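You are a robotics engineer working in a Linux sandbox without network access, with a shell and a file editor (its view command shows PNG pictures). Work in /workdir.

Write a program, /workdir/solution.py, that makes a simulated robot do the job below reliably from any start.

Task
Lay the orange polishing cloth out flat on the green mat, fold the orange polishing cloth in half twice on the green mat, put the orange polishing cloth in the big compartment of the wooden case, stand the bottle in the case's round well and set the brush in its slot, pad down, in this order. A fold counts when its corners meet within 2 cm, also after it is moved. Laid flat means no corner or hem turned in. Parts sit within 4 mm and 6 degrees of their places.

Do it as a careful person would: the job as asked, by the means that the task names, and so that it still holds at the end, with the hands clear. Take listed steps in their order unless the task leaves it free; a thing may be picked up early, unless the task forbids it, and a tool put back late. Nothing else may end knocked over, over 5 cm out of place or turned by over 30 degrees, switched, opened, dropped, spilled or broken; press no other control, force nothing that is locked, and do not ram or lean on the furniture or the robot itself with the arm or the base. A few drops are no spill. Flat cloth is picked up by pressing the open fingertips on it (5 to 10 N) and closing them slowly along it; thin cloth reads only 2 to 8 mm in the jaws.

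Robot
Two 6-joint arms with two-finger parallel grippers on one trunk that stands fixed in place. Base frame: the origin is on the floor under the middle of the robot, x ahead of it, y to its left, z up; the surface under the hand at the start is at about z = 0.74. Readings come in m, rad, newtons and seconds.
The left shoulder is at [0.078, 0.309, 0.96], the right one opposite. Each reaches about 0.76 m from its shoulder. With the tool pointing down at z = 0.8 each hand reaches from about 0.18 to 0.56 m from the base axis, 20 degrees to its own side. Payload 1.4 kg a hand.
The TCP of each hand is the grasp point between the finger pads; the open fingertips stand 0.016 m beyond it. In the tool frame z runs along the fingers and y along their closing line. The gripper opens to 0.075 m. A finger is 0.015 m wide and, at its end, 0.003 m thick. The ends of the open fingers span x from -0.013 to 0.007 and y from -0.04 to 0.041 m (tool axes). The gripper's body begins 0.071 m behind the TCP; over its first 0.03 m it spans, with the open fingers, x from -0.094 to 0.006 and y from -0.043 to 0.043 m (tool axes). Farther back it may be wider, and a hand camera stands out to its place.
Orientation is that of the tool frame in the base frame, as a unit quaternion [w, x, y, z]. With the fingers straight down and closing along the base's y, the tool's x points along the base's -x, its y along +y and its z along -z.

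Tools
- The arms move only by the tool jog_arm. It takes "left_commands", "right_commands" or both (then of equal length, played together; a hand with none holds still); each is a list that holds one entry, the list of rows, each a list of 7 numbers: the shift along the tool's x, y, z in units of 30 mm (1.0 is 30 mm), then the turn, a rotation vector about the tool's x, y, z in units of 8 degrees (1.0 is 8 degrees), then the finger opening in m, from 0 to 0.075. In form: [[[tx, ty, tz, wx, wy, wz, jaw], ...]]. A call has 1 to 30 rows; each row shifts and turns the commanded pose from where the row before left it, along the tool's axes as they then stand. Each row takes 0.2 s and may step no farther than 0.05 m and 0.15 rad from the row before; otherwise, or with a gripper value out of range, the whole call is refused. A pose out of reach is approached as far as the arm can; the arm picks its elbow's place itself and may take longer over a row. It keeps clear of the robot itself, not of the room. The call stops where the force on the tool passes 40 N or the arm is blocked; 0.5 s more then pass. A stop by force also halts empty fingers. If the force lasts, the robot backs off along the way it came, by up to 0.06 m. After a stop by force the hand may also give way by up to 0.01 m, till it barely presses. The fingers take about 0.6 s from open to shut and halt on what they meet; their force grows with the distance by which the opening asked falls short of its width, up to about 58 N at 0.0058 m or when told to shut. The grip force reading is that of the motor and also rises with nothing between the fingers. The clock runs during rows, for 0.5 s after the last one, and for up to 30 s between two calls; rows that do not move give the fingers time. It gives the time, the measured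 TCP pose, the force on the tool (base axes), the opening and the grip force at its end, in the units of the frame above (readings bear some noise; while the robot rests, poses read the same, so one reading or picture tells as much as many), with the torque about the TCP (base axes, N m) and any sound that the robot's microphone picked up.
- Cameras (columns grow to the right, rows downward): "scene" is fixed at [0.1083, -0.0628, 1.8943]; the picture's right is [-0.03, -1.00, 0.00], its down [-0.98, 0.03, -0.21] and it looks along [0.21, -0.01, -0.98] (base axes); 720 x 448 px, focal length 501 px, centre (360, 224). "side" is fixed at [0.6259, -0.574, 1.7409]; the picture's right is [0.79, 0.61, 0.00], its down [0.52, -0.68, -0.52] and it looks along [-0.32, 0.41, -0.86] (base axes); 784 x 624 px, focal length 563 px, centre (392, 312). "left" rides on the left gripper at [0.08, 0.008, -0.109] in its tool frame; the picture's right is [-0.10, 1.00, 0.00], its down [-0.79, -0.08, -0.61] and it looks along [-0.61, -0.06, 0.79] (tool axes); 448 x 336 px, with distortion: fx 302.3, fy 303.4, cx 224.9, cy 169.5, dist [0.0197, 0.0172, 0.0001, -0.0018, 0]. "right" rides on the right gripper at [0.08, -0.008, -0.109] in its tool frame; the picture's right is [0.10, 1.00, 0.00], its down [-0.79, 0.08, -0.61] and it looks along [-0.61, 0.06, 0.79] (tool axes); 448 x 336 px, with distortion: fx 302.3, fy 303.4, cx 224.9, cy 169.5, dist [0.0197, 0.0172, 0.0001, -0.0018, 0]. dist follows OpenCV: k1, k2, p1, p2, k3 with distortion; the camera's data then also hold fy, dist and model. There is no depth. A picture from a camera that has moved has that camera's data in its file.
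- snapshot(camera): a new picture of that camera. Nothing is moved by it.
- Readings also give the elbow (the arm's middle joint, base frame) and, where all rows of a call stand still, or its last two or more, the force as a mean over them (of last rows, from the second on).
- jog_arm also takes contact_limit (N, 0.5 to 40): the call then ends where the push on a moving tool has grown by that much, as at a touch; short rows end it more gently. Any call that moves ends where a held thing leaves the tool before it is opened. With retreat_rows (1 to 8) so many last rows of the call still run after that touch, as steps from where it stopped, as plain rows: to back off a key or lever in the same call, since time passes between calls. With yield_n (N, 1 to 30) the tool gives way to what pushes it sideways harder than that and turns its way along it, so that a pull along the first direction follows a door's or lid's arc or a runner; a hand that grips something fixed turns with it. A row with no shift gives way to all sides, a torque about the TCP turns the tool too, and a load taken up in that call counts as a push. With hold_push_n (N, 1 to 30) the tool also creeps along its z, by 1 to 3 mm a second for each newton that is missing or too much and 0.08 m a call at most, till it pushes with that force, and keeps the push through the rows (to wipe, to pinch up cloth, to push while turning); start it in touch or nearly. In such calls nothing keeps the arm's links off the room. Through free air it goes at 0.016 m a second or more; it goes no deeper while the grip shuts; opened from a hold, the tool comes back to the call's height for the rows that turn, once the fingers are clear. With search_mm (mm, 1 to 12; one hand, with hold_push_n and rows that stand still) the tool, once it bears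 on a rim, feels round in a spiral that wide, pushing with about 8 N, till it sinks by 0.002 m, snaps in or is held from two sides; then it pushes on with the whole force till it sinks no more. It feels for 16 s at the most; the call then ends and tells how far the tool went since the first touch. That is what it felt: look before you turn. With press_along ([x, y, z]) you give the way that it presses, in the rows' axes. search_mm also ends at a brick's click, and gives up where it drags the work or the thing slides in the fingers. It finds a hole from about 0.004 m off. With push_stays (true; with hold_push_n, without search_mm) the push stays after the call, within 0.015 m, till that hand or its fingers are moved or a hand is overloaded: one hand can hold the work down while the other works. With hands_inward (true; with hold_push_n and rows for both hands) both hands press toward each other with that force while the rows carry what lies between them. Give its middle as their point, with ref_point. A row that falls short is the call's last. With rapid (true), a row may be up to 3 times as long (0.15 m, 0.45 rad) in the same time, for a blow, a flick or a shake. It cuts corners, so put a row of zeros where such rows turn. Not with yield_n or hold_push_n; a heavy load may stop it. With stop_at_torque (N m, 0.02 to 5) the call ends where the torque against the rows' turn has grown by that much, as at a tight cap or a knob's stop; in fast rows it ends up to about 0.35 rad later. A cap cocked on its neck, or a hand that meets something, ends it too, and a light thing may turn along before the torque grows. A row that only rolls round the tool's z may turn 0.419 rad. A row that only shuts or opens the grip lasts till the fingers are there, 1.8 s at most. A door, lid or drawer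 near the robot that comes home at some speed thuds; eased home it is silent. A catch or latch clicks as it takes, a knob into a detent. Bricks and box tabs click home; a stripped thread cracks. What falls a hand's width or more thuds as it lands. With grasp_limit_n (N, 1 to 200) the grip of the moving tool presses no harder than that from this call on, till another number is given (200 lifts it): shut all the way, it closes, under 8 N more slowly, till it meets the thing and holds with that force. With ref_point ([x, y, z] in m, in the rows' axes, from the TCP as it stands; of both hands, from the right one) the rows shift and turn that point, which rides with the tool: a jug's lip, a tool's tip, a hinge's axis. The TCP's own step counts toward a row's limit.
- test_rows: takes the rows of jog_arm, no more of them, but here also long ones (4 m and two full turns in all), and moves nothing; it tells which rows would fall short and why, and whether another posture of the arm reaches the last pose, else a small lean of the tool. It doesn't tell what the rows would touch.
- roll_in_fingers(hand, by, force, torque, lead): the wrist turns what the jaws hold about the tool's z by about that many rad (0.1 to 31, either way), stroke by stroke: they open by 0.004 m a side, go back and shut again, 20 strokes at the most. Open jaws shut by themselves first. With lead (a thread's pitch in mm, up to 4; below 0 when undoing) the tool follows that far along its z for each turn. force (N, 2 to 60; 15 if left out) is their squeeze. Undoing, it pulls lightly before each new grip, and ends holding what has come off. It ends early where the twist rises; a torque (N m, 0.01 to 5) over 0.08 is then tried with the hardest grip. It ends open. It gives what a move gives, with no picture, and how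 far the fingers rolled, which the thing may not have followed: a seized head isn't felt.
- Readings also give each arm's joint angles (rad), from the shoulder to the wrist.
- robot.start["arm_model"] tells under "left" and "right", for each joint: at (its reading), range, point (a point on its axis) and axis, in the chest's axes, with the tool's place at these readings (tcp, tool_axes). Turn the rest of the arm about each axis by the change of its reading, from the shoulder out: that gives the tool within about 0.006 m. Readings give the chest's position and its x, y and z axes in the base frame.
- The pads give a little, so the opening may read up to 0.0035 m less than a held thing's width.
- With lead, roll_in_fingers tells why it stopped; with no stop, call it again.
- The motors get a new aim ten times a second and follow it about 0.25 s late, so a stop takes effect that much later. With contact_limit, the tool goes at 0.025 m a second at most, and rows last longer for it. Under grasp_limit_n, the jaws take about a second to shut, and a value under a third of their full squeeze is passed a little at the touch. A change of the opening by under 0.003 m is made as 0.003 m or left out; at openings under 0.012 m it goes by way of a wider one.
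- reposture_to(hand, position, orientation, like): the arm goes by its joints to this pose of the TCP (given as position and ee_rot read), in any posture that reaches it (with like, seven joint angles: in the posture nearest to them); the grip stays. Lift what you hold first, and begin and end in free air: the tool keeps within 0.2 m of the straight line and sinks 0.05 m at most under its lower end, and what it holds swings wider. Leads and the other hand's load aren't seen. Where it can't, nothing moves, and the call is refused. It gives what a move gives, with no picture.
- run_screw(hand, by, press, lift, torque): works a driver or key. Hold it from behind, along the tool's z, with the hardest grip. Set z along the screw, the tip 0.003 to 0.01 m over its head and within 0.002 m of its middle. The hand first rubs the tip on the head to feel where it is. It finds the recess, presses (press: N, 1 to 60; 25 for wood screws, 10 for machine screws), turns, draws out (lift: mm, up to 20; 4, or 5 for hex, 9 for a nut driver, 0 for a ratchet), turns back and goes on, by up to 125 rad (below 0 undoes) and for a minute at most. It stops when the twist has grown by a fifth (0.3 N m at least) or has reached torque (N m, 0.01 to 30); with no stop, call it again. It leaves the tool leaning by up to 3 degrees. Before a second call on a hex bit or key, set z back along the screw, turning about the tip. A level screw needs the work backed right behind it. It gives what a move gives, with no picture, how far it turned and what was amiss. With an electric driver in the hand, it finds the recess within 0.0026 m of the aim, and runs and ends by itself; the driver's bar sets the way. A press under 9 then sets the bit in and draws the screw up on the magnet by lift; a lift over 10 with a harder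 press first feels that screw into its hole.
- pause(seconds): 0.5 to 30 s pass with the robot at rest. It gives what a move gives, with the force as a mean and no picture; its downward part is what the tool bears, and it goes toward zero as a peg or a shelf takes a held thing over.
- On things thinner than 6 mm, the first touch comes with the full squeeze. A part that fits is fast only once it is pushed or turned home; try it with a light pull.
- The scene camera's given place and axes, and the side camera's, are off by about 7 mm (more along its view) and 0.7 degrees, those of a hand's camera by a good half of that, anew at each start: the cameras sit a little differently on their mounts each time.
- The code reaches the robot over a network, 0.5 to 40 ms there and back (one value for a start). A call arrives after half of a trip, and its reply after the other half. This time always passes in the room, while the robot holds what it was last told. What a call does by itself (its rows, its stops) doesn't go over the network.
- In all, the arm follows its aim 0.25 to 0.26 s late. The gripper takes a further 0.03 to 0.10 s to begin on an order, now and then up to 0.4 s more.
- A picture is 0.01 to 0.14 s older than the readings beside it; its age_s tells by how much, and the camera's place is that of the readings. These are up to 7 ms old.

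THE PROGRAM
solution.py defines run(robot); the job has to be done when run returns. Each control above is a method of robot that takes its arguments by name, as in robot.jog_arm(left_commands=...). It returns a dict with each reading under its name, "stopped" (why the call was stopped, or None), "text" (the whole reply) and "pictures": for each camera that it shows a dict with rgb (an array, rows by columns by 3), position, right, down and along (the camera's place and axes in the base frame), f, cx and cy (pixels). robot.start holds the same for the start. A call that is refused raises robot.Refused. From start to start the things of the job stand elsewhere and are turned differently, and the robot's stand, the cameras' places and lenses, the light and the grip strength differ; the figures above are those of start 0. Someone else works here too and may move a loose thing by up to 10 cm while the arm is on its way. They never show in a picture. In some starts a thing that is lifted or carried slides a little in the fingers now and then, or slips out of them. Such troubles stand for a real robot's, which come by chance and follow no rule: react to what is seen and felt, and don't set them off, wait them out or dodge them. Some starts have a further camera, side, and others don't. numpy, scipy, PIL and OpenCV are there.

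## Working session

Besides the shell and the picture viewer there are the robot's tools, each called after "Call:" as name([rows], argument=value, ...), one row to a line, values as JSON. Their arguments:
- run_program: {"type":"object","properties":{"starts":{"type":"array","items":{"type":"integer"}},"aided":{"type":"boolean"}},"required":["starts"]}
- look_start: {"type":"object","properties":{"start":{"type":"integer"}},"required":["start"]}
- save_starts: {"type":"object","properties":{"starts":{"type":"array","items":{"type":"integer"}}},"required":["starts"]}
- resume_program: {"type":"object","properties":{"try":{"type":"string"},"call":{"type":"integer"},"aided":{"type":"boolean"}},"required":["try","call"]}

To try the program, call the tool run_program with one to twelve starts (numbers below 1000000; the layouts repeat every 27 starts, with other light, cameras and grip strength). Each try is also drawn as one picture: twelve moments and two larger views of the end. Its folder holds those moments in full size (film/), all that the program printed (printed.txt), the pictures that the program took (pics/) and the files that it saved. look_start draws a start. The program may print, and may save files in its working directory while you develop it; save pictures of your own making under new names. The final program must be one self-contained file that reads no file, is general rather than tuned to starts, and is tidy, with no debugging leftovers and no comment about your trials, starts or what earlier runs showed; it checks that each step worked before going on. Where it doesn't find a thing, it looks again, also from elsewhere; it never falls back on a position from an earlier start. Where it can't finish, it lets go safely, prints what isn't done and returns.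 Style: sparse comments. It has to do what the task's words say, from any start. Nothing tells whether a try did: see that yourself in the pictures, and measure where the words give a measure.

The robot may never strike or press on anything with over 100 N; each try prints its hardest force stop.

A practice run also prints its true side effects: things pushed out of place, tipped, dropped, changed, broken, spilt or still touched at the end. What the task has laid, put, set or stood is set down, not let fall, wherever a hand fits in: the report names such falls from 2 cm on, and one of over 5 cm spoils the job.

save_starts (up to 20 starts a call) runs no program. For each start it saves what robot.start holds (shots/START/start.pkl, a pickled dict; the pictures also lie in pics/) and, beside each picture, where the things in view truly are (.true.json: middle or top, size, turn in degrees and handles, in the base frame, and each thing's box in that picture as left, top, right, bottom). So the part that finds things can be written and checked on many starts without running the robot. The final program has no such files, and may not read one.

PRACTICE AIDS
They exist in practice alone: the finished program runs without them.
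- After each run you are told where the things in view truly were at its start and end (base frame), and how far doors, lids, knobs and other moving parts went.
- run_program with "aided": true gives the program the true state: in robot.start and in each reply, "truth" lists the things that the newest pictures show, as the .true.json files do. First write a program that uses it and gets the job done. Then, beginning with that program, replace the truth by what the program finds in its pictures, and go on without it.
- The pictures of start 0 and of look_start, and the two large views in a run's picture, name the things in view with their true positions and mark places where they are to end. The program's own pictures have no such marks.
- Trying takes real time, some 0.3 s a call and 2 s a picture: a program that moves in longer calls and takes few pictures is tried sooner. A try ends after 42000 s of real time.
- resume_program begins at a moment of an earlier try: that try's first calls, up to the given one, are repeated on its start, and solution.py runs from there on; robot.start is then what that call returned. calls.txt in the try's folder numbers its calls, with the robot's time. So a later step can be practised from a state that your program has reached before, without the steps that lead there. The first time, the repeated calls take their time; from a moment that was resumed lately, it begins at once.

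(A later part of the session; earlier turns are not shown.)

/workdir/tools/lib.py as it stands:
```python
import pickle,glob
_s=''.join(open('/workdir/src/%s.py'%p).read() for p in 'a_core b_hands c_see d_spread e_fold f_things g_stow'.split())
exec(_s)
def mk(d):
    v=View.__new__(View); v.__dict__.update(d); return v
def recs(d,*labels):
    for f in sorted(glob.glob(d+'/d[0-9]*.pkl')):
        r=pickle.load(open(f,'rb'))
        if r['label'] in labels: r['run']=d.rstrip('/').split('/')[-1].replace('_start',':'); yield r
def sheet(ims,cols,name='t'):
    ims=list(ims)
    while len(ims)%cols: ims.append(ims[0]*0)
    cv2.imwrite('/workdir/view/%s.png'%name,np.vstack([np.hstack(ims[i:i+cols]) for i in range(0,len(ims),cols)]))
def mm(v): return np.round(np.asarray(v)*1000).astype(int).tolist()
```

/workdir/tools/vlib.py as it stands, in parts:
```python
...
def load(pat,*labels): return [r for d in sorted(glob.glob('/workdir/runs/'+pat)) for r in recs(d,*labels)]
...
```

```bash
cd /workdir && for d in runs/269_*; do echo "== ${d##*/}: $(grep -E 'bitten|wedged' $d/log.txt | sed 's/ \[\[.*//; s/  */ /g; s/\[[0-9]*\]//' | tr '\n' '|')"; done; for d in runs/268_* runs/267_*; do echo "== ${d##*/}: $(grep -E 'wedged|\] bay' $d/log.txt | sed 's/ \[\[.*//; s/  */ /g; s/\[[0-9]*\]//' | tr '\n' '|')"; done; sed -n '/inbay test placed/,$p' runs/269_start215/log.txt | cut -c1-170 | head -70
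```

```text
== 269_start193:  bitten 23| bitten 27|  wedged 0 w27 21/21| bitten 19| bitten 21|  wedged 0 w34 22/22|
== 269_start202:  bitten 26| bitten 26|  wedged 0 w16 16/16| bitten 32| bitten 32|  wedged 0 w32 15/16|
== 269_start204:  bitten 34| bitten 34|  wedged 0 w34 20/20| bitten 32| bitten 32|  wedged 0 w30 9/11|
== 269_start206:  bitten 0| bitten 15|  wedged 0 w21 12/14| bitten 27| bitten 27|  wedged 0 w27 28/28| bitten 25| bitten 32|  wedged 0 w30 37/38| bitten 0| bitten 34|  wedged 0 w34 12/12|
== 269_start207:  bitten 26| bitten 36|  wedged 0 w36 8/10|
== 269_start208:  bitten 31| bitten 31|  wedged 0 w21 12/12| bitten 34| bitten 34|  wedged 0 w34 10/12|
== 269_start209: 
== 269_start215:  bitten 35| bitten 35|  wedged 0 w35 7/10|
== 269_start216:  bitten 0| bitten 29|  wedged 0 w28 15/18|
== 269_start221:  bitten 16| bitten 25|  wedged 0 w31 15/15|
== 269_start224:  bitten 27| bitten 15|  wedged 0 w15 14/14| bitten 34| bitten 34|  wedged 0 w34 18/18| bitten 38| bitten 38|  wedged 0 w19 23/25| bitten 118| bitten 46|  wedged 0 w46 24/26|
== 269_start228:  bitten 0| bitten 26|  wedged 0 w33 14/15|
== 268_start193:   wedged 0 w40 17/17|  bay 11/12|
== 268_start202:   wedged 0 w35 9/14|  bay 8/12|
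== 268_start204:   wedged 0 w28 5/5|  bay 3/4|
== 268_start206:   wedged 0 w38 7/12|  bay 5/7|
== 268_start207:   wedged 0 w31 9/15|  bay 5/14|
== 268_start208:   wedged 0 w39 11/18|  bay 9/12|
== 268_start209:   wedged 0 w38 13/13|  bay 8/8|
== 268_start210: 
== 268_start215:   wedged 0 w37 7/16|  bay 6/14|
== 268_start221:   wedged 0 w20 12/15|  wedged 0 w25 12/15|  bay 24/25|
== 268_start224:   wedged 0 w19 15/19|  wedged 0 w27 11/13|  bay 16/23|  wedged 0 w23 15/15|  bay 24/24|  wedged 0 w23 11/17|  bay 31/33|
== 268_start228:   wedged 0 w0 12/12|  wedged 0 w30 11/11|  bay 9/10|
== 267_start184:   wedged 0 w0 12/15|  wedged 0 w40 13/13|  wedged 0 w37 13/13|  wedged 0 w35 9/9|  wedged 0 w28 9/9|  wedged 0 w31 8/8|  wedged 0 w37 8/8|  wedged 0 w37 7/7|  wedged 0 w37 7/7|  wedged 0 w33 7/7|  wedged 0 w35 6/6|  wedged 0 w40 6/6|
== 267_start185:   wedged 0 w0 16/16|  wedged 0 w25 17/18|  wedged 0 w28 14/15|  wedged 0 w28 18/19|  wedged 0 w37 19/21|  wedged 0 w30 19/20|  wedged 0 w35 17/18|  wedged 0 w32 18/19|
== 267_start186:   wedged 0 w37 11/13|  wedged 0 w37 11/12|  wedged 0 w33 12/14|  wedged 0 w37 9/11|  wedged 0 w30 13/14|  wedged 0 w33 11/13|  wedged 0 w33 10/13|  wedged 0 w33 11/12|  wedged 0 w37 10/12|  wedged 0 w33 11/12|  wedged 0 w30 10/11|  wedged 0 w33 10/12|
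== 267_start187:   wedged 0 w40 19/21|  wedged 0 w37 17/19|  wedged 0 w87 16/18|  wedged 0 w34 18/18|  wedged 0 w37 19/19|  wedged 0 w40 19/19|  wedged 0 w31 19/19|
== 267_start188: 
== 267_start189: 
== 267_start191:   wedged 0 w17 22/23|  wedged 0 w129 23/24|  wedged 0 w17 28/28|  wedged 0 w27 23/24|  wedged 0 w31 39/39|  wedged 0 w31 35/35|  wedged 0 w31 33/33|  wedged 0 w31 31/31|  wedged 0 w31 31/32|  wedged 0 w34 30/31|  wedged 0 w34 32/32|  wedged 0 w34 32/33|  wedged 0 w34 32/33|
== 267_start192:   wedged 0 w38 12/13|  wedged 0 w38 12/13|  wedged 0 w32 9/11|  wedged 0 w35 9/11|  wedged 0 w32 8/9|  wedged 0 w32 6/8|  wedged 0 w35 6/7|  wedged 0 w35 7/9|  wedged 0 w35 7/8|  wedged 0 w32 5/7|  wedged 0 w38 6/8|  wedged 0 w35 4/6|
== 267_start195:   wedged 0 w34 24/25|  wedged 0 w28 18/19|  wedged 0 w25 16/16|  wedged 0 w28 14/15|  wedged 0 w36 13/15|  wedged 0 w37 12/13|  wedged 0 w37 10/12|  wedged 0 w35 10/12|  wedged 0 w35 9/11|  wedged 0 w32 9/11|  wedged 0 w34 9/11|  wedged 0 w34 9/10|  wedged 0 w28 9/11|
== 267_start196:   wedged 0 w38 9/9|  wedged 0 w38 8/10|  wedged 0 w26 7/11|  wedged 0 w26 8/10|  wedged 0 w32 8/11|  wedged 0 w26 8/11|
== 267_start199:   wedged 0 w30 14/15|  wedged 0 w33 15/16|  wedged 0 w26 13/14|  wedged 0 w0 15/16|  wedged 0 w30 14/15|
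== 267_start200:   wedged 0 w37 9/9|  wedged 0 w31 5/6|  wedged 0 w34 5/6|  wedged 0 w34 4/4|  wedged 0 w28 4/4|  wedged 0 w31 4/4|  wedged 0 w34 4/4|  wedged 0 w37 4/4|  wedged 0 w34 4/5|  wedged 0 w34 4/4|
inbay test placed -0.03 -0.029 0
  [355] located   case   err [-0.   0.2  0. ] s0.42 tilt 0.0/0 yaw -0.8/-1.0 in case [0, 0, 18]
  [356] coarse    brush  err [ 3.5 -2.1 -3. ] s0.68 tilt 0.0/11 yaw -1.1/-1.0 in case [-34, -34, 28]
  [358] close     brush  err [ 3.4 -7.  -3. ] s0.64 tilt 0.0/11 yaw -1.0/-1.0 in case [-34, -34, 28]
      back 0.01 -0.03 -0.04  0.64 0.53
   tilt 0.3 True
      back 0.00 -0.04 0.08  0.56 0.39
  [360] near      brush  err [ 7.7 -4.4 -3. ] s0.56 tilt 0.0/11 yaw -1.3/-1.0 in case [-34, -34, 28]
      back 0.05 0.02 -0.33  0.56 0.36
  [362] near      brush  err [ 5.9 -1.2 -3. ] s0.56 tilt 0.0/11 yaw -1.0/-1.0 in case [-34, -34, 28]
     settle 0 [ 0.3  0.5 -2.2]
   width 0.0345 25.9
      back 0.03 0.01 -0.62  0.49 0.30
      back 0.03 0.03 -0.61  0.57 0.30
  [365] gripped   brush  err [0.9 1.2 0.3] s0.57 tilt 0.2/1 yaw -0.8/-1.0 in case [-35, -38, 28]
[366 539s] over
  [367] expected  brush  err [-0.4 -2.2  0.4] s0.00 tilt 2.6/13 yaw -0.1/-1.0 in case [-30, -38, 55]
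  [367] carried   brush  err [ 0.8 -2.3  3.3] s0.60 tilt 5.3/13 yaw 0.6/-1.0 in case [-30, -38, 55]
  [367] case      case   err [ -0.4  38.2 -19. ] s0.19 tilt 0.0/13 yaw -0.8/0.0 in case [0, 0, 37]
      back 0.05 0.02 -0.66  0.60 0.30
  [369] expected  brush  err [-0.4 -2.1  0.3] s0.00 tilt 2.0/11 yaw -0.1/0.0 in case [-31, -38, 51]
  [369] carried   brush  err [-0.1 -2.1  4.1] s0.60 tilt 1.8/11 yaw 0.4/0.0 in case [-31, -38, 51]
  [369] case      case   err [ -1.2  41.  -16. ] s0.21 tilt 0.0/11 yaw -0.9/0.0 in case [0, 0, 34]
      back 0.05 0.01 -0.69  0.60 0.30
  [371] expected  brush  err [-0.  -1.8  0.5] s0.00 tilt 1.6/10 yaw -0.2/0.0 in case [-32, -38, 50]
  [371] carried   brush  err [ 0.3 -1.9  4.3] s0.61 tilt 1.3/10 yaw 0.4/0.0 in case [-32, -38, 50]
  [371] case      case   err [ -1.7  41.8 -15. ] s0.21 tilt 0.0/10 yaw -1.0/0.0 in case [0, 0, 33]
      back 0.05 0.00 -0.72  0.61 0.30
      back -0.26 -0.47 -1.09  0.73 0.64
  [378] end       brush  err [ -0.9 -46.3  -9. ] s0.73 tilt 0.0/8 yaw -0.9/-2.0 in case [-35, -37, 34]
  [378] case      case   err [-0.1 -0.6 -5. ] s0.37 tilt 0.0/3 yaw -0.9/-1.0 in case [0, 0, 23]
      off [-7.   2.4  0. ]
  [384] located   case   err [ 2.  -0.2 -5. ] s0.36 tilt 0.0/3 yaw -1.0/-1.0 in case [0, 0, 23]
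  [385] coarse    brush  err [ 5.3 -1.2 -9. ] s0.71 tilt 0.0/8 yaw -1.8/-2.0 in case [-35, -37, 34]
  [387] close     brush  err [ 4.3 -4.5 -9. ] s0.65 tilt 0.0/8 yaw -1.0/-2.0 in case [-35, -37, 34]
      back 0.00 -0.04 -0.02  0.65 0.54
   tilt 0.3 True
      back 0.01 -0.04 0.07  0.52 0.35
  [389] near      brush  err [ 8.2 -2.5 -9. ] s0.52 tilt 0.0/8 yaw -1.4/-2.0 in case [-35, -37, 34]
      back 0.04 0.03 -0.46  0.45 0.20
      back 0.04 0.03 -0.51  0.57 0.39
  [391] near      brush  err [ 2.3 -0.5  1.8] s0.57 tilt 3.9/8 yaw -1.7/-2.0 in case [-35, -37, 34]
     settle 0 [ 0.5  0.7 -1.2]
   width 0.0348 24.0
      back 0.04 0.01 -0.78  0.53 0.27
  [394] gripped   brush  err [ 1.3 -0.2  0.8] s0.53 tilt 3.9/5 yaw -2.1/-2.0 in case [-35, -37, 35]
[395 590s] over
  [396] expected  brush  err [ 0.8 -3.   1.6] s0.00 tilt 2.1/13 yaw -0.9/-1.0 in case [-31, -38, 54]
  [396] carried   brush  err [ 1.  -3.4  3.4] s0.53 tilt 2.1/13 yaw -0.6/-1.0 in case [-31, -38, 54]
  [396] case      case   err [ -1.1  40.2 -17. ] s0.19 tilt 0.0/12 yaw -0.9/1.0 in case [0, 0, 35]
      back 0.04 -0.00 -0.71  0.53 0.16
  [398] expected  brush  err [ 0.6 -3.2  2. ] s0.00 tilt 1.7/11 yaw -0.8/0.0 in case [-32, -38, 48]
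  [398] carried   brush  err [ 0.7 -3.2 -1.1] s0.54 tilt 5.2/11 yaw -0.5/0.0 in case [-32, -38, 48]
  [398] case      case   err [  2.   42.9 -13. ] s0.23 tilt 0.0/9 yaw -0.8/1.0 in case [0, 0, 31]
      back 0.04 0.01 -0.60  0.54 0.29
  [400] expected  brush  err [ 1.2 -0.5  2.2] s0.00 tilt 1.8/10 yaw -0.9/-1.0 in case [-32, -38, 48]
  [400] carried   brush  err [ 1.8 -0.2 -1.1] s0.56 tilt 5.0/10 yaw -0.3/-1.0 in case [-32, -38, 48]
  [400] case      case   err [  2.2  45.6 -14. ] s0.23 tilt 0.0/9 yaw -0.6/0.0 in case [0, 0, 32]
      back 0.03 -0.00 -0.50  0.56 0.30
      back -0.26 -0.46 -1.06  0.73 0.63
  [407] end       brush  err [ -1.4 -47.2  -9. ] s0.73 tilt 0.0/8 yaw -1.8/-3.0 in case [-35, -36, 34]
  [407] case      case   err [ 2.6 -1.  -5. ] s0.30 tilt 0.0/3 yaw -1.4/-2.0 in case [0, 0, 23]
      off [-9.4  2.5  0. ]
  [413] located   case   err [ 3.  -1.3 -5. ] s0.34 tilt 0.0/3 yaw -2.3/-2.0 in case [0, 0, 23]
  [414] coarse    brush  err [ 5.2 -0.5 -9. ] s0.70 tilt 0.0/8 yaw -4.7/-3.0 in case [-35, -36, 34]
  [416] close     brush  err [ 4.4 -4.7 -9. ] s0.65 tilt 0.0/8 yaw -2.1/-3.0 in case [-35, -36, 34]
      back 0.00 -0.05 0.00  0.65 0.55
   tilt 0.3 True
      back 0.01 -0.03 0.01  0.52 0.37
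  [418] near      brush  err [ 8.8 -3.2 -9. ] s0.52 tilt 0.0/8 yaw -2.5/-3.0 in case [-35, -36, 34]
```

```bash
cd /workdir && for s in 202 207 208 216 228; do echo == $s; sed -n '/inbay test placed/,$p' runs/269_start$s/log.txt | grep -E "settle|width|gripped|path|stowed" | cut -c1-150 | head -9; done; echo; for s in 221 193; do echo == $s;  sed -n '/inbay before test/,$p' runs/269_start$s/log.txt | grep -vE "back|case  " | cut -c1-150 | head -24; done; grep -h -A2 "   width" runs/26[5689]_*/log.txt | grep -E "width|gripped" | awk '/width/{w=$2} /gripped/{print $3, w}' | sort | awk '{a[$1]=a[$1]" "$2} END{for(k in a) print k, a[k]}'
```

```text
== 202
     settle 0 [-5.2  2.2 -7.3]
     settle 1 [ 0.2 -0.2  0.8]
     settle 0 [-2.4  0.8 -8.4]
     settle 2 [-0.1 -0.3 -0. ]
   width 0.0298 22.3
  [426] gripped   brush  err [ 3.5 -0.6 -2. ] s0.56 tilt 0.0/6 yaw 0.6/1.0 in case [-4, -33, 27]
     settle 1 [ 0.6 -0.3  0.4]
      path [-1.4  1.3  0.9] [-1.5  0.1  0.2]
      path [-1.6  1.5 -0.4] [-0.7  0.5  4.9]
== 207
     settle 0 [-0.3 -2.  -8.3]
     settle 1 [-0.5 -1.  -1.6]
     settle 1 [-0.7 -0.6 -1. ]
   width 0.0294 21.5
  [641] gripped   brush  err [ 8.1 -1.3 -3. ] s0.57 tilt 0.0/1 yaw -1.3/-1.0 in case [-31, -28, 28]
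     settle 2 [ 0.2  0.2 -0.5]
      path [-2.7  1.3  3.6] [-1.4 -0.1 -0.3]
      path [-2.6  1.8  3.3] [-1.6 -0.3  4.6]
[653 1110s] stowed
== 208
     settle 0 [ 1.9  0.5 -9.5]
     settle 1 [ 0.3 -0.1  0.2]
     settle 0 [-0.3  0.2 -2.8]
   width 0.0294 21.2
  [359] gripped   brush  err [6.6 0.8 0. ] s0.53 tilt 0.0/1 yaw -1.1/-1.0 in case [-31, -30, 25]
     settle 3 [-0.7  0.7 -0.3]
      path [1.4 1.1 1.9] [-0.5 -0.2  1.1]
      path [1.6 1.3 1.8] [-2.1  0.7  2.3]
[372 534s] stowed
== 216
     settle 0 [0.6 0.3 1.3]
   width 0.0346 21.7
  [412] gripped   brush  err [ 9.3  0.8 -3. ] s0.52 tilt 0.0/1 yaw -0.8/-1.0 in case [-31, -38, 28]
     settle 0 [-0.8  0.4 -1. ]
   width 0.0348 21.1
  [441] gripped   brush  err [10.2 -0.2 -4. ] s0.52 tilt 0.0/0 yaw 0.8/0.0 in case [-31, -38, 29]
     settle 0 [ 8.5  0.4 10. ]
      path [ 1.  -1.1 11.5] [-2.1  0.6  7. ]
     settle 0 [ 0.9 -0.9 -0.6]
== 228
     settle 1 [1.  0.2 1.4]
   width 0.0347 21.8
  [548] gripped   brush  err [2.2 1.  0. ] s0.56 tilt 0.0/0 yaw -1.1/-1.0 in case [-35, -37, 25]
     settle 0 [9.6 2.9 9.4]
      path [ 0.1 -1.3  8.9] [-3.1  0.6 10.3]
     settle 0 [11.5  3.6  9.1]
      path [ 1.3 -2.5  9.7] [-3.4  1.3  8.5]
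     settle 1 [-0.6  0.2 -0.4]
   width 0.0347 22.7

== 221
inbay before test 10/10
  [600] coarse    brush  err [-0.7  2.5  0. ] s0.72 tilt 0.0/0 yaw 7.6/9.0 in case [-34, 164, 20]
  [602] close     brush  err [-1.4  0.8  0. ] s0.67 tilt 0.0/0 yaw 9.1/9.0 in case [-34, 164, 20]
   tilt 0.3 True
  [614] coarse    brush  err [-1.4  2.5  0. ] s0.72 tilt 0.0/0 yaw 7.3/8.0 in case [13, 150, 20]
  [616] close     brush  err [-1.1  1.6  0. ] s0.66 tilt 0.0/0 yaw 8.7/8.0 in case [13, 150, 20]
   tilt 0.3 True
  [618] near      brush  err [1.7 1.2 0. ] s0.65 tilt 0.0/0 yaw 8.4/8.0 in case [13, 150, 20]
  [620] near      brush  err [ 1.6 -0.9  0. ] s0.65 tilt 0.0/0 yaw 8.0/8.0 in case [13, 150, 20]
     settle 1 [-0.8 -0.8 -0.7]
   width 0.0293 26.3
  [624] gripped   brush  err [ 1.2 -0.2  0. ] s0.64 tilt 0.0/0 yaw 8.5/8.0 in case [13, 150, 20]
[625 962s] over
  [626] expected  brush  err [ 0.8  0.7 -0.9] s0.00 tilt 0.1/0 yaw -0.7/-1.0 in case [-29, -82, 64]
  [626] carried   brush  err [0.2 1.1 0.4] s0.71 tilt 0.3/0 yaw -0.6/-1.0 in case [-29, -82, 64]
     settle 2 [-0.5  0.2 -0.9]
      path [-2.1  1.   1.6] [-0.5  0.2  1.7]
      path [-1.7  1.3  1.3] [-2.  -1.3  5.8]
  [636] end       brush  err [ 0.  -1.2  0. ] s0.75 tilt 0.0/0 yaw -1.1/-1.0 in case [-28, -84, 25]
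      off [0.8 0.6 0. ]
[636 975s] stowed
inbay after brush 10/10
      band [-0.453 -0.757 -1.203] 0.55 0.47
  [638] end       bottle err [-1.2  0.3  0. ] s0.55 tilt 0.0/0 yaw -1.2/29.0 in case [55, -86, 59]
== 193
inbay before test 15/15
  [406] coarse    brush  err [0.1 1.7 0. ] s0.72 tilt 0.0/0 yaw 8.8/9.0 in case [-35, 164, 20]
  [408] close     brush  err [ 1.2 -0.6  0. ] s0.71 tilt 0.0/0 yaw 8.8/9.0 in case [-35, 164, 20]
   tilt 0.3 True
  [410] near      brush  err [3.8 0.7 0. ] s0.68 tilt 0.0/0 yaw 9.0/9.0 in case [-35, 164, 20]
  [412] near      brush  err [3.9 0.9 0. ] s0.68 tilt 0.0/0 yaw 8.8/9.0 in case [-35, 164, 20]
     settle 1 [ 0.6  1.3 -0.6]
   width 0.0294 23.6
  [416] gripped   brush  err [3.9 0.9 0. ] s0.68 tilt 0.0/0 yaw 8.2/8.0 in case [-35, 163, 20]
   ! stopped 417 row 14 (left hand): the held thing left the tool; the commanded pose is now the ['stow', 'move', 'send'] [-1.5, 0.4, -0.4] [1.0, 0.1,
SLIPPED in test
  [428] coarse    brush  err [ 3.8  5.6 -4. ] s0.70 tilt 0.0/1 yaw -1.3/-4.0 in case [31, -9, 29]
  [430] close     brush  err [ 1.9 -1.1 -4. ] s0.67 tilt 0.0/1 yaw -4.3/-4.0 in case [31, -9, 29]
   tilt 0.3 True
  [432] near      brush  err [ 4.9 -0.9 -4. ] s0.61 tilt 0.0/1 yaw -4.1/-4.0 in case [31, -9, 29]
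  [434] near      brush  err [ 4.6  0.6 -4. ] s0.58 tilt 0.0/1 yaw -4.2/-4.0 in case [31, -9, 29]
     settle 0 [ 0.5 -1.2 -1.4]
   width 0.0294 20.9
  [437] gripped   brush  err [ 4.7 -0.6 -4. ] s0.53 tilt 0.0/1 yaw -4.4/-4.0 in case [31, -7, 29]
[438 677s] over
  [439] expected  brush  err [ 4.1 -1.2 -3.5] s0.00 tilt 0.4/1 yaw -0.6/0.0 in case [-31, -86, 67]
  [439] carried   brush  err [ 2.5 -0.9 -0.7] s0.70 tilt 0.3/1 yaw -0.5/0.0 in case [-31, -86, 67]
     settle 0 [-0.2 -0.1 -1. ]
      path [-1.4  0.1  2. ] [ 0.7 -0.1  2.4]
brush  0.0293 0.0293 0.0294 0.0294 0.0294 0.0294 0.0294 0.0294 0.0294 0.0294 0.0294 0.0294 0.0294 0.0294 0.0294 0.0294 0.0294 0.0294 0.0295 0.0295 0.0295 0.0295 0.0295 0.0295 0.0296 0.0298 0.0345 0.0346 0.0346 0.0346 0.0346 0.0347 0.0347 0.0347 0.0347 0.0347 0.0347 0.0347 0.0347 0.0348 0.0348 0.0348 0.0348
bottle  0.0318 0.0318 0.0318 0.0319 0.0319 0.0319 0.0319 0.0319 0.0319 0.032 0.032 0.032 0.032 0.0321 0.0322 0.0322 0.0322 0.0322 0.0322 0.0322 0.0323 0.0323
```

```bash
cd /workdir && sed -n '/^def toe/,$p' src/e_fold.py | grep -v "# DEV"
```

```text
def toe(arm, width):
    """The end of the lower finger, for a hand that leans to its own side."""
    return np.array([-0.003, arm.sign * (width / 2 + 0.003), TIP])


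def hem_corner(shape, centre, yaw, side):
    """Where the near hem of the once folded cloth meets its left (1) or right (-1) end."""
    ahead, outward = way(yaw), way(yaw + side * np.pi / 2)
    hem, end = rim(shape, centre + 0.085 * outward, -ahead), rim(shape, centre - 0.025 * ahead, outward)
    return end + (hem - end) @ ahead * ahead


def headroom(view, arm, corner, ahead):
    """How high the cloth's end stands off the mat, over a fingertip's width, at each of the places ALONG it.
    The lower finger rests on the mat."""
    heights = np.arange(-0.008, 0.025, 0.0005)
    level = (view.tool[0] + view.tool[1] @ toe(arm, MOUTH))[2]
    points = np.r_[corner, level] + ALONG[:, None, None] * np.r_[ahead, 0] + heights[:, None] * UP
    red = view.sample(chroma(view.rgb)[..., 0] - view.wood[0], points)
    met = (red > -0.15) & (np.minimum.accumulate(red, 1) < -0.25)
    return ndi.minimum_filter1d(heights[np.argmax(met, 1)], 10)


def take_end(rig, shape, corner, yaw):
    """The left hand pushes up a ruck beside the right corners; a finger of the right hand slides in under both layers."""
    helper, arm = rig.arms
    ahead, left = way(yaw), way(yaw + np.pi / 2)
    heel = corner + 0.012 * (ahead + left)
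    options = [(way(yaw + skew), tool(yaw + skew - np.pi / 2, tilt))
               for skew in np.arange(0.2, 0.75, 0.1) for tilt in np.arange(0.47, 0.7, 0.04)]
    margins = [min(0.07, helper.margin(tipped(heel + 0.05 * closing, 0, R))) for closing, R in options]
    closing, level = options[np.argmax(margins)]
    must(max(margins) > 0.03, "the cloth is out of reach")

    def rucking(height, width=OPEN, back=0.0):
        return tipped(heel + (OPEN - width / 2) * closing + back * left, height, level)

    def shovel(depth, height, crest=0.04, width=MOUTH):
        R = tool(yaw, 0, 1.2)
        return at(corner + depth * left + crest * ahead, height) - R @ toe(arm, width), R

    def squeezing(widths, force=17):
        return [(helper.pressing(rucking(0, width), force), width) for width in widths]

    def sliding(depths, crests):
        return [(arm.pressing(shovel(depth, 0, crest), 1.2, toe(arm, MOUTH)), MOUTH)
                for depth, crest in np.broadcast(depths, crests)]

    must(rig.swing({helper: rucking(0.06, back=0.04), arm: shovel(-0.035, 0.05)}, jaw=OPEN))
    must(unmoved(rig.look(helper), shape), "the cloth has been moved")
    arm.jaw = MOUTH
    must(rig.move({helper: [rucking(0.03, back=0.01), rucking(0.008)], arm: [shovel(-0.025, h) for h in (0.03, 0.008)]},
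                  speed=0.1))
    rig.send({helper: [squeezing([OPEN], force)[0] for force in (0, 6, 12, 17)], arm: sliding([-0.025], 0.04)})
    view = rig.look(arm)
    parallax = (corner - view.pos[:2]) @ left / (view.pos[2] - TABLE)
    corner = corner + np.clip(parallax * (headroom(view, arm, corner, ahead).min() - 0.001), -0.008, 0.003) * left
    room = np.zeros(1)
    for ruck in OPEN - np.arange(0.009, 0.026, 0.004):
        rig.send({helper: squeezing(np.linspace(helper.jaw, ruck, 3)[1:])})
        view = rig.look(arm)
        before, room = room, headroom(view, arm, corner, ahead)
        if room.max() > 0.0057 or 0.0032 < room.max() <= before.max():
            break
    widths, steps = np.linspace(ruck, 0.069, 4), [(arm.nominal(shovel(-0.025, 0.01)), 0)]
    if room.max() > 0.0027:
        crest = max(ALONG[np.argmax(ndi.gaussian_filter1d(room, 2) - 0.04 * ALONG)], 0.037)
        rig.send({arm: sliding(np.r_[-0.022, np.linspace(-0.018, 0.028, 7), 0.028], crest - 0.002)})
        crests = crest - 0.5 * (widths - ruck)
        steps = [(arm.nominal(shovel(0.023, 0.003, crest)), MOUTH) for crest in crests]
        steps += [(arm.nominal(shovel(0.019, 0.004 + 0.2 * (MOUTH - width), crests[-1], width)), width)
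                  for width in (0.03, 0.02, 0.01, 0, 0, 0)]
    rig.send({helper: squeezing(widths, 10), arm: steps})
    rig.move({helper: [rucking(0.01, 0.069), rucking(0.04, 0.069, 0.02), rucking(0.07, back=0.17)]}, speed=0.15)
    rig.park(helper)


def fold_twice(rig, shape):
    """The right hand lays the right end over on the left one. It soon points down, so that the corners stay together."""
    arm = rig.right
    centre, yaw, _ = shape.misfit(STRIP)
    ahead, left = way(yaw), way(yaw + np.pi / 2)
    corner = hem_corner(shape, centre, yaw, -1)
    take_end(rig, shape, corner, yaw)
    first = tip(arm)[:2]

    def held(xy, height, least=-0.2, tilt=0.3):
        poses = [tipped(xy, height, tool(yaw, tilt, lean)) for lean in np.arange(least, 1.3, 0.04)]
        return next((pose for pose in poses if arm.margin(pose) > 0.08), poses[-1])

    def arc(steps):
        return rig.move({arm: [held(first + (last - first) * (1 - np.cos(t)) / 2, 0.08 * np.sin(t) + 0.014,
                                    np.interp(t, (0, 1.3, np.pi), (1.2, 0, -0.2)), np.interp(t, (1.3, 2.3), (0, 0.3)))
                               for t in np.array(steps) * np.pi / 12]}, speed=0.125, rest=1)

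    def give_up():
        unclasp(rig, [arm], 0.014)
        rig.move({arm: [held(first - out * left, height, 1.2, 0) for out, height in ((0.037, 0.012), (0.047, 0.05))]},
                 speed=0.1)
        raise Setback("the right hand did not get under both layers")

    if not (clasps(arm) and arm.width < PLEATED):
        give_up()
    goal = hem_corner(survey(rig), centre, yaw, 1)
    bite = (first - corner + hem_corner(shape, centre, yaw, 1) - goal) @ left
    last = goal + ((first - corner) @ ahead - 0.0015) * ahead - (bite + 0.005) * left
    must(arc(range(1, 6)))
    view = rig.look(arm)
    bared = np.array([[at(corner + x * ahead + y * left, 0.002) for x in (0.015, 0.025, 0.035)] for y in (0.02, 0.03, 0.04)])
    if view.sample(cloth_pixels(view)[0], bared).mean() > 0.3:
        must(arc(range(4, -1, -1)))
        give_up()
    must(arc(range(6, 13)))
    unclasp(rig, [arm], 0.007)
    sweep = (0.003, 0.019, 0.016), (0.006, 0.021, 0.025), (0.009, 0.022, 0.034), (0.014, 0.022, 0.034), (0.019, 0.022, 0.034)
    rig.send({arm: [(arm.nominal(held(last + (on + width / 2) * left, height)), width)
                    for on, height, width in (*sweep, (0.021, 0.035, 0.034), (0.021, 0.05, 0.034))]})
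    release(rig, rig.arms)
    shape = survey(rig)
    must(shape.area > 0.001 and (hem_corner(shape, centre, yaw, 1) - goal) @ left < MEETING, "the end lies too far over")


def turn(rig, shape):
    """The right hand's open fingertips bear on the folded cloth and give it a quarter turn near the middle of the mat."""
    def pose(share, height):
        *xy, yaw = first + share * (last - first)
        return tipped(xy, height, tool(yaw + offset, tilt))

    arm, first = rig.right, np.hstack(shape.misfit(SQUARE)[:2])
    last = np.r_[rig.mat.point(-0.045, -0.005), rig.mat.yaw + np.pi / 2]
    offset, tilt = arm.bearing(last) - np.pi / 4, np.interp(norm(first[:2] - arm.base), (0.53, 0.57), (0.45, 0.6))
    must(rig.swing({arm: pose(0, 0.07)}, jaw=OPEN) and unmoved(rig.look(arm), shape), "the cloth has been moved")
    must(rig.move({arm: [pose(0, height) for height in (0.03, 0.006)]}, speed=0.12))
    rig.send({arm: [(arm.pressing(pose(share, 0), 4), OPEN) for share in np.r_[0, 0, np.linspace(0, 1.07, 19), 1.07, 1]]})
    rig.move({arm: [pose(1, height) for height in (0.01, 0.04)]}, speed=0.12)


def rim(shape, centre, outward):
    """The middle of the outline's side that faces this way."""
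    d = shape.ring - centre
    far = (d @ outward)[(np.abs(cross(d, outward)) < 0.03) & (d @ outward > 0.03)]
    must(len(far), "the cloth has been moved")
    return centre + np.median(far) * outward


def scoop(rig, shape):
    """The right hand pins the folded cloth close to its crease while a finger of the left one slides under it.
    Unlike a pinch, this takes all layers and does not shift them."""
    arm, pin = rig.arms
    centre, yaw, _ = shape.misfit(SQUARE)
    outward = way(yaw + np.pi / 2)
    crease = rim(shape, centre, outward)
    tools = [tool(yaw + skew, 0, -SHOVEL) for skew in np.arange(0, 0.45, 0.05)]
    R = next((R for R in tools if arm.margin((at(crease - BITE * outward) - R @ toe(arm, MOUTH), R)) > 0.08), None)
    must(R is not None, "the cloth is out of reach")

    def shovel(out, height, width=MOUTH):
        return at(crease + out * outward, height) - R @ toe(arm, width), R

    def sliding(out):
        return arm.pressing(shovel(out, 0), 1.5, toe(arm, MOUTH)), MOUTH

    def gripping(out, width):
        return arm.nominal(shovel(out, 0.002, width)), width

    def bite(start):
        rig.send({arm: [sliding(out) for out in np.r_[np.linspace(start, -BITE, 6), -BITE]]})
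        rig.send({arm: [gripping(-BITE, width) for width in (0.03, 0.02, 0.01, 0, 0, 0)]})

    def pinning(height):
        return tipped(crease - 0.042 * outward, height, tool(yaw + np.pi / 2, 0.45))

    must(rig.swing({arm: shovel(0.04, 0.07), pin: pinning(0.07)}, jaw=OPEN))
    must(unmoved(rig.look(pin), shape), "the cloth has been moved")
    arm.jaw = MOUTH
    must(rig.move({arm: [shovel(0.015, h) for h in (0.03, 0.008)], pin: [pinning(h) for h in (0.03, 0.008)]}, speed=0.1))
    rig.send({pin: [(pin.pressing(pinning(0.003), 4), OPEN)], arm: [sliding(0.015)] * 2})
    bite(0.015)
    for _ in range(2):
        if not FOUR_LAYERS < arm.width < BUNCHED:
            # The finger has pushed the crease ahead of it: draw that back and slide in anew.
            widths = 0, 0, 0, 0.01, 0.02, 0.03, MOUTH
            rig.send({arm: [gripping(-0.016, 0), *(gripping(-0.008, width) for width in widths)]})
            bite(-0.008)
    rig.move({pin: [pinning(h) for h in (0.01, 0.05)]}, speed=0.12)
    rig.park(pin)
    if not (clasps(arm) and FOUR_LAYERS < arm.width < BUNCHED):
        unclasp(rig, [arm], 0.012)
        rig.move({arm: [shovel(0.01, h, 0.012) for h in (0.004, 0.04)]}, speed=0.1)
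        raise Setback("the left hand did not get under all layers")
    return crease - BITE * outward


def tow(rig, arm, path):
    """Draws the cloth by the crease in the jaws through (x, y, height, lean); the hand turns as the cloth trails."""
    last, course, poses = np.r_[tip(arm), path[0][3]], facing(arm.aim[1]) + arm.sign * np.pi / 2, []
    for stop in path:
        for *xy, height, lean in np.linspace(last, stop, int(norm(stop[:3] - last[:3]) / 0.018) + 2)[1:]:
            course = heading(xy - last[:2] + 0.08 * way(course))
            poses.append(nearest(rig, arm, xy, height, tool(course - arm.sign * np.pi / 2, 0, -arm.sign * lean)))
            last = np.r_[xy, height, lean]
    must(rig.move({arm: poses}, speed=0.1))


def pack(rig, shape):
    """The left hand tows the cloth over the case's rim into the bay; hanging free, its layers would fan out."""
    arm, case = rig.left, rig.case
    grip = scoop(rig, shape)
    path = (-0.185, 0.048, 0.9), (-0.05, 0.048, 0.7), (0.0, 0.034, 0.6), (0.046, 0.022, 0.5)
    tow(rig, arm, [np.r_[grip + [0, 0.03], 0.025, SHOVEL],
                   *(np.r_[case.point(BAY + [-0.008, s]), height, lean] for s, height, lean in path)])
    yaw = heading(case.R[:, 1]) - np.pi / 2
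    unclasp(rig, [arm], 0.018)
    rig.move({arm: [nearest(rig, arm, case.point(BAY + [-0.008, s]), height, tool(yaw, 0, -lean))
                    for s, height, lean in ((0.06, 0.028, 0.3), (0.07, 0.06, 0.3), (0.06, 0.1, 0.3))]}, speed=0.08)


def corner_gap(rig, arm, view, shape, key, floor, dimmest):
    """How far apart the twice folded cloth's corners lie, on the side that `key` points to; infinite if it is rumpled."""
    if not shape.fits(SQUARE, 0.018) or has_flap(view, shape, floor + 0.004):
        return np.inf
    centre, yaw, _ = shape.misfit(SQUARE)
    axes = -rot([0, 0, yaw])[:2, :2] * key
    local = (shape.ring - centre) @ axes
    corner, gaps = centre + axes @ local[local.max(1) < -0.01].min(0), []
    for height, slant in ((0.07, 0.48), (0.09, 0.4), (0.08, 0.56)):
        view = inspect(rig, arm, at(corner + axes @ (0.01, 0.01), floor), height, slant)
        ends = [last_corner(view, at(corner, floor + 0.004), *pair, dimmest) for pair in (axes.T, axes.T[::-1])]
        gaps.append(norm(ends[0] - ends[1]))
    return np.median(gaps)


def is_square(rig, shape):
    rig.right.jaw = OPEN
    view = inspect(rig, rig.right, at(shape.centre), 0.21, 0.46)
    shape = Shape([view], Grid(shape.centre, 0.2, 0.001), rig.obstacles, 0.004)
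    return corner_gap(rig, rig.right, view, shape, (-1, 1), 0.0, ON_MAT) < MEETING + LOOSE


def on_case(rig):
    """A picture of the case and the cloth in or on it; its wood is of the cloth's hue, but darker."""
    view = over_bay(rig, rig.case)
    return view, Shape([view], Grid(rig.case.point((0, 0)), 0.24, 0.001), height=FLOOR + 0.004, dimmest=IN_CASE)


def in_bay(rig, shape):
    return shape.fits(SQUARE, 0.02) and max(np.abs(rig.case.local(xy) - BAY).max() for xy in shape.ring) < 0.087


def is_packed(rig):
    view, shape = on_case(rig)
    return in_bay(rig, shape) and corner_gap(rig, rig.left, view, shape, (1, -1), FLOOR, IN_CASE) < MEETING


def fetch(rig):
    """Takes hold of the cloth if it lies in the case or on top of it."""
    arm = rig.left
    for vigour in range(3):
        rig.park()
        on_table = survey(rig).area
        shape = on_case(rig)[1]
        middle = np.abs((shape.grid.xy - rig.case.point(BAY)) @ rig.case.R[:2, :2]).max(-1) < 0.045
        if shape.area > 0.001 and shape.depth()[middle].max() > 0.02:
            spot = shape.deepest(middle), FLOOR
        elif shape.area > 0.001 and on_table < 0.003 and shape.depth().max() > 0.015:
            spot = shape.deepest(), RIM
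        else:
            return False
        if take_top(rig, [arm], *spot, vigour):
            return True
        release(rig, [arm])
    raise Setback("the left hand did not get hold of the cloth")


def advance(rig, step, shape, size, within):
    """Tries the step as long as the cloth's outline is of this size; returns the outline that comes of it."""
    for _ in range(7):
        must(shape.fits(size, within), "the cloth lies askew")
        done = False
        try:
            step(rig, shape)
            done = True
        except Setback as setback:
            must(not any(arm.holding for arm in rig.arms), setback)
        release(rig, rig.arms)
        shape = survey(rig)
        if done:
            return shape
    raise Setback("the hands did not get hold of the cloth")


def fold_and_pack(rig, shape):
    shape = advance(rig, fold_once, shape, FLAT, 0.012 + rig.curl)
    shape = advance(rig, fold_twice, shape, STRIP, 0.016)
    must(shape.area > 0.001 and is_square(rig, shape), "the corners do not meet")
    for _ in range(2):
        shape = advance(rig, turn, shape, SQUARE, 0.03)
    locate_case(rig)
    advance(rig, pack, shape, SQUARE, 0.03)
    must(is_packed(rig), "the cloth does not lie folded in the case")


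def put_cloth_away(rig):
    layered = False
    while True:
        try:
            shape = spread(rig, layered)
            return fold_and_pack(rig, shape)
        except Setback as setback:
            print("Spreading the cloth anew:", setback)
        layered = True
        if not any(arm.holding for arm in rig.arms):
            with suppress(Setback):
                fetch(rig)
```

```bash
cd /workdir/tools && cat vlib.py | head -40; sed -n '/def send/,/def grip/p' ../src/a_core.py | grep -v "# DEV" | head -90; sed -n '/    def pressing/,/^    def [a-z]*(self)/p' ../src/a_core.py | head -30
```

```text
import sys; sys.path.insert(0,'/workdir/tools')
from lib import *
def load(pat,*labels): return [r for d in sorted(glob.glob('/workdir/runs/'+pat)) for r in recs(d,*labels)]
def sp(r):
    o=r['own']; return mm(np.linalg.norm(o[:,None,:2]-o[:,:2],axis=2).max()),mm(np.linalg.norm(o[:,None]-o,axis=2).max())
    def send(self, plan, **options):
        """Plays lists of (nominal pose, jaw); returns whether all of it was carried out, or very nearly."""
        steps = [{arm: own[min(i, len(own) - 1)] for arm, own in plan.items()}
                 for i in range(max(len(own) for own in plan.values()))]
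        halts = 0
        while steps:
            done, halt = self.jog(steps, **options)
            if halt:
                halts += 1
                short = [float(metres) for metres in re.findall(r"short by ([\d.]+) m", halt)]
                if halts > 6 or "left the tool" not in halt and max(short, default=1) > 0.02:
                    return False
                done = done if short else max(done - 1, 0)
            steps = steps[done:]
        return True

    def move(self, goals, speed=0.2, jaw=None, rest=0, **options):
        """Takes each arm through its list of true poses, all in step, on straight lines."""
        goals = {arm: [poses] if isinstance(poses, tuple) else poses for arm, poses in goals.items()}
        plan = {arm: [] for arm in goals}
        last = {arm: arm.aim for arm in goals}
        for i in range(max(len(poses) for poses in goals.values())):
            ends = {arm: poses[min(i, len(poses) - 1)] for arm, poses in goals.items()}
            count = max(max(norm(ends[a][0] - last[a][0]) / (0.2 * min(speed, 0.21)),
                            norm(rotvec(last[a][1].T @ ends[a][1])) / min(0.125, speed)) for a in goals)
            count = max(1, int(np.ceil(count)))
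            for arm in goals:
                width = arm.jaw if jaw is None else jaw
                plan[arm] += [(arm.nominal(blend(last[arm], ends[arm], (k + 1) / count)), width)
                              for k in range(count)]
            last = ends
        for steps in plan.values():
            steps += steps[-1:] * rest
        return self.send(plan, **options)

    def swing(self, goals, jaw=None, rest=1):
        """Like move, but through free air by the joints, so that no pose on the way is out of reach."""
        spans = {arm: (arm.joints(arm.command)[0], arm.joints(arm.nominal(pose))[0]) for arm, pose in goals.items()}
        count = 1
        for arm, (q0, q1) in spans.items():
            poses = [arm.chain(q0 + (q1 - q0) * t)[0] for t in np.linspace(0, 1, 9)]
            for (p0, R0), (p1, R1) in zip(poses, poses[1:]):
                count = max(count, int(np.ceil(8 * max(norm(p1 - p0) / 0.045, norm(rotvec(R0.T @ R1)) / 0.14))))
        plan = {arm: [] for arm in spans}
        for (arm, (q0, q1)), k in product(spans.items(), range(count + rest)):
            p, R = arm.chain(q0 + (np.clip(q1, LOW + 0.02, HIGH - 0.02) - q0) * min(k + 1, count) / count)[0]
            lift = max(TABLE + 0.045 - p[2] - TIP * R[2, 2], 0)
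            plan[arm].append(((p + lift * UP, R), arm.jaw if jaw is None else jaw))
        return self.send(plan)

    def grip(self, arms, jaw, rows=1, **options):
    def pressing(self, pose, newtons, point=(0, 0, TIP)):
        """The command under which this point of the tool at `pose` bears straight down with this force."""
        q = self.joints(self.nominal(pose))[0]
        (p, R), o, a = self.chain(q)
        return self.chain(q - newtons * np.cross(a, p + R @ point - o)[:, 2] / STIFFNESS)[0]

    def bearing(self, xy):
        return heading(np.asarray(xy)[:2] - self.base)

    def camera(self, pose):
        e = self.error
        return pose[0] + pose[1] @ (self.lens + e[11:14]), pose[1] @ self.lens_axes @ rot(e[14:17])

    def place(self, view):
        """Gives a hand picture the true pose of its camera."""
        if not hasattr(view, "reading"):
            R = view.R @ self.lens_axes.T
            view.reading = (view.pos - R @ self.lens, R)
        view.tool = self.true(view.reading)
        view.pos, view.R = self.camera(view.tool)
        return view

    def slopes(self, view):
        """The twist of the camera for a change of each part of the error."""
        q, error, twists = self.joints(view.reading)[0], self.error, []
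        p0, R0 = self.camera(self.true_chain(q)[0])
        for self.error in error + 1e-4 * np.eye(len(error)):
            p, R = self.camera(self.true_chain(q)[0])
            twists.append([*(p - p0), *(R @ R0.T)[[2, 0, 1], [1, 2, 0]]])
        self.error = error
```

```bash
cd /workdir/tools && grep -n "def sheet" -A14 lib.py && grep -n "def mk" -A8 lib.py && grep -n "def recs" -A10 lib.py && sed -n '/    def jog/,/    def send/p' ../src/a_core.py
```

```text
10:def sheet(ims,cols,name='t'):
11-    ims=list(ims)
12-    while len(ims)%cols: ims.append(ims[0]*0)
13-    cv2.imwrite('/workdir/view/%s.png'%name,np.vstack([np.hstack(ims[i:i+cols]) for i in range(0,len(ims),cols)]))
14-def mm(v): return np.round(np.asarray(v)*1000).astype(int).tolist()
4:def mk(d):
5-    v=View.__new__(View); v.__dict__.update(d); return v
6-def recs(d,*labels):
7-    for f in sorted(glob.glob(d+'/d[0-9]*.pkl')):
8-        r=pickle.load(open(f,'rb'))
9-        if r['label'] in labels: r['run']=d.rstrip('/').split('/')[-1].replace('_start',':'); yield r
10-def sheet(ims,cols,name='t'):
11-    ims=list(ims)
12-    while len(ims)%cols: ims.append(ims[0]*0)
6:def recs(d,*labels):
7-    for f in sorted(glob.glob(d+'/d[0-9]*.pkl')):
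8-        r=pickle.load(open(f,'rb'))
9-        if r['label'] in labels: r['run']=d.rstrip('/').split('/')[-1].replace('_start',':'); yield r
10-def sheet(ims,cols,name='t'):
11-    ims=list(ims)
12-    while len(ims)%cols: ims.append(ims[0]*0)
13-    cv2.imwrite('/workdir/view/%s.png'%name,np.vstack([np.hstack(ims[i:i+cols]) for i in range(0,len(ims),cols)]))
14-def mm(v): return np.round(np.asarray(v)*1000).astype(int).tolist()
    def jog(self, steps, **options):
        """Plays the first steps in one call; returns how many are behind it, and why it ended early if it did."""
        rows, done, after = {arm: [] for arm in steps[0]}, 0, []
        while done < len(steps) and len(after) < 30:
            parts = 1
            for arm, ((p, R), _) in steps[done].items():
                p0, R0 = arm.command
                length = max(norm(p - p0) / 0.048, norm(rotvec(R0.T @ R)) / 0.145)
                parts = max(parts, np.ceil(length / (3 if options.get("rapid") else 1)))
            for arm, (pose, arm.jaw) in steps[done].items():
                (p0, R0), (p, R) = arm.command, blend(arm.command, pose, 1 / parts)
                row = np.r_[R0.T @ (p - p0) / 0.03, np.degrees(rotvec(R0.T @ R)) / 8]
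                rows[arm].append([*np.where(np.abs(row) < 1e-6, 0, row).tolist(), float(arm.jaw)])
                arm.command = p, R
            done += parts == 1
            after.append((done, {arm: arm.command for arm in rows}))
        reply = self.robot.jog_arm(**{arm.side + "_commands": [rows[arm]] for arm in rows}, **options)
        halt = reply["stopped"] or "".join(re.findall(r".*out of reach.*", reply["text"]))
        if halt:
            row = re.search(r"row (\d+)", halt)
            done, poses = after[min(int(row.group(1)), len(after)) - 1 if row else -1]
            for arm in rows:
                arm.read(reply)
                arm.command = arm.reading if reply["stopped"] or arm.side + " hand" in halt else poses[arm]
                arm.astray = True
        self.read(reply)
        return done, halt

    def send(self, plan, **options):
```

```bash
cd /workdir/tools && cat > f31.py <<'E'
from vlib import *
ims=[]
for pat,ws in (('269_start206',[0,15,27,27,25,32,0,34]),('269_start208',[31,31,34,34]),('269_start224',[27,15,34,34,38,38,118,46]),('269_start204',[34,34,32,32])):
    for i,(r,w) in enumerate(zip(load(pat,'bitten'),ws)):
        if i%2 and w==ws[i-1]: continue
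        im=cv2.cvtColor(np.ascontiguousarray(r['views'][0]['rgb']).astype(np.uint8),cv2.COLOR_RGB2BGR)[90:336,70:400].copy()
        cv2.putText(im,'%s #%d w%d'%(r['run'],i,w),(3,14),0,0.5,(255,255,255),2); ims.append(im)
sheet(ims,5)
E
python3 f31.py
```

```text
(no output)
```

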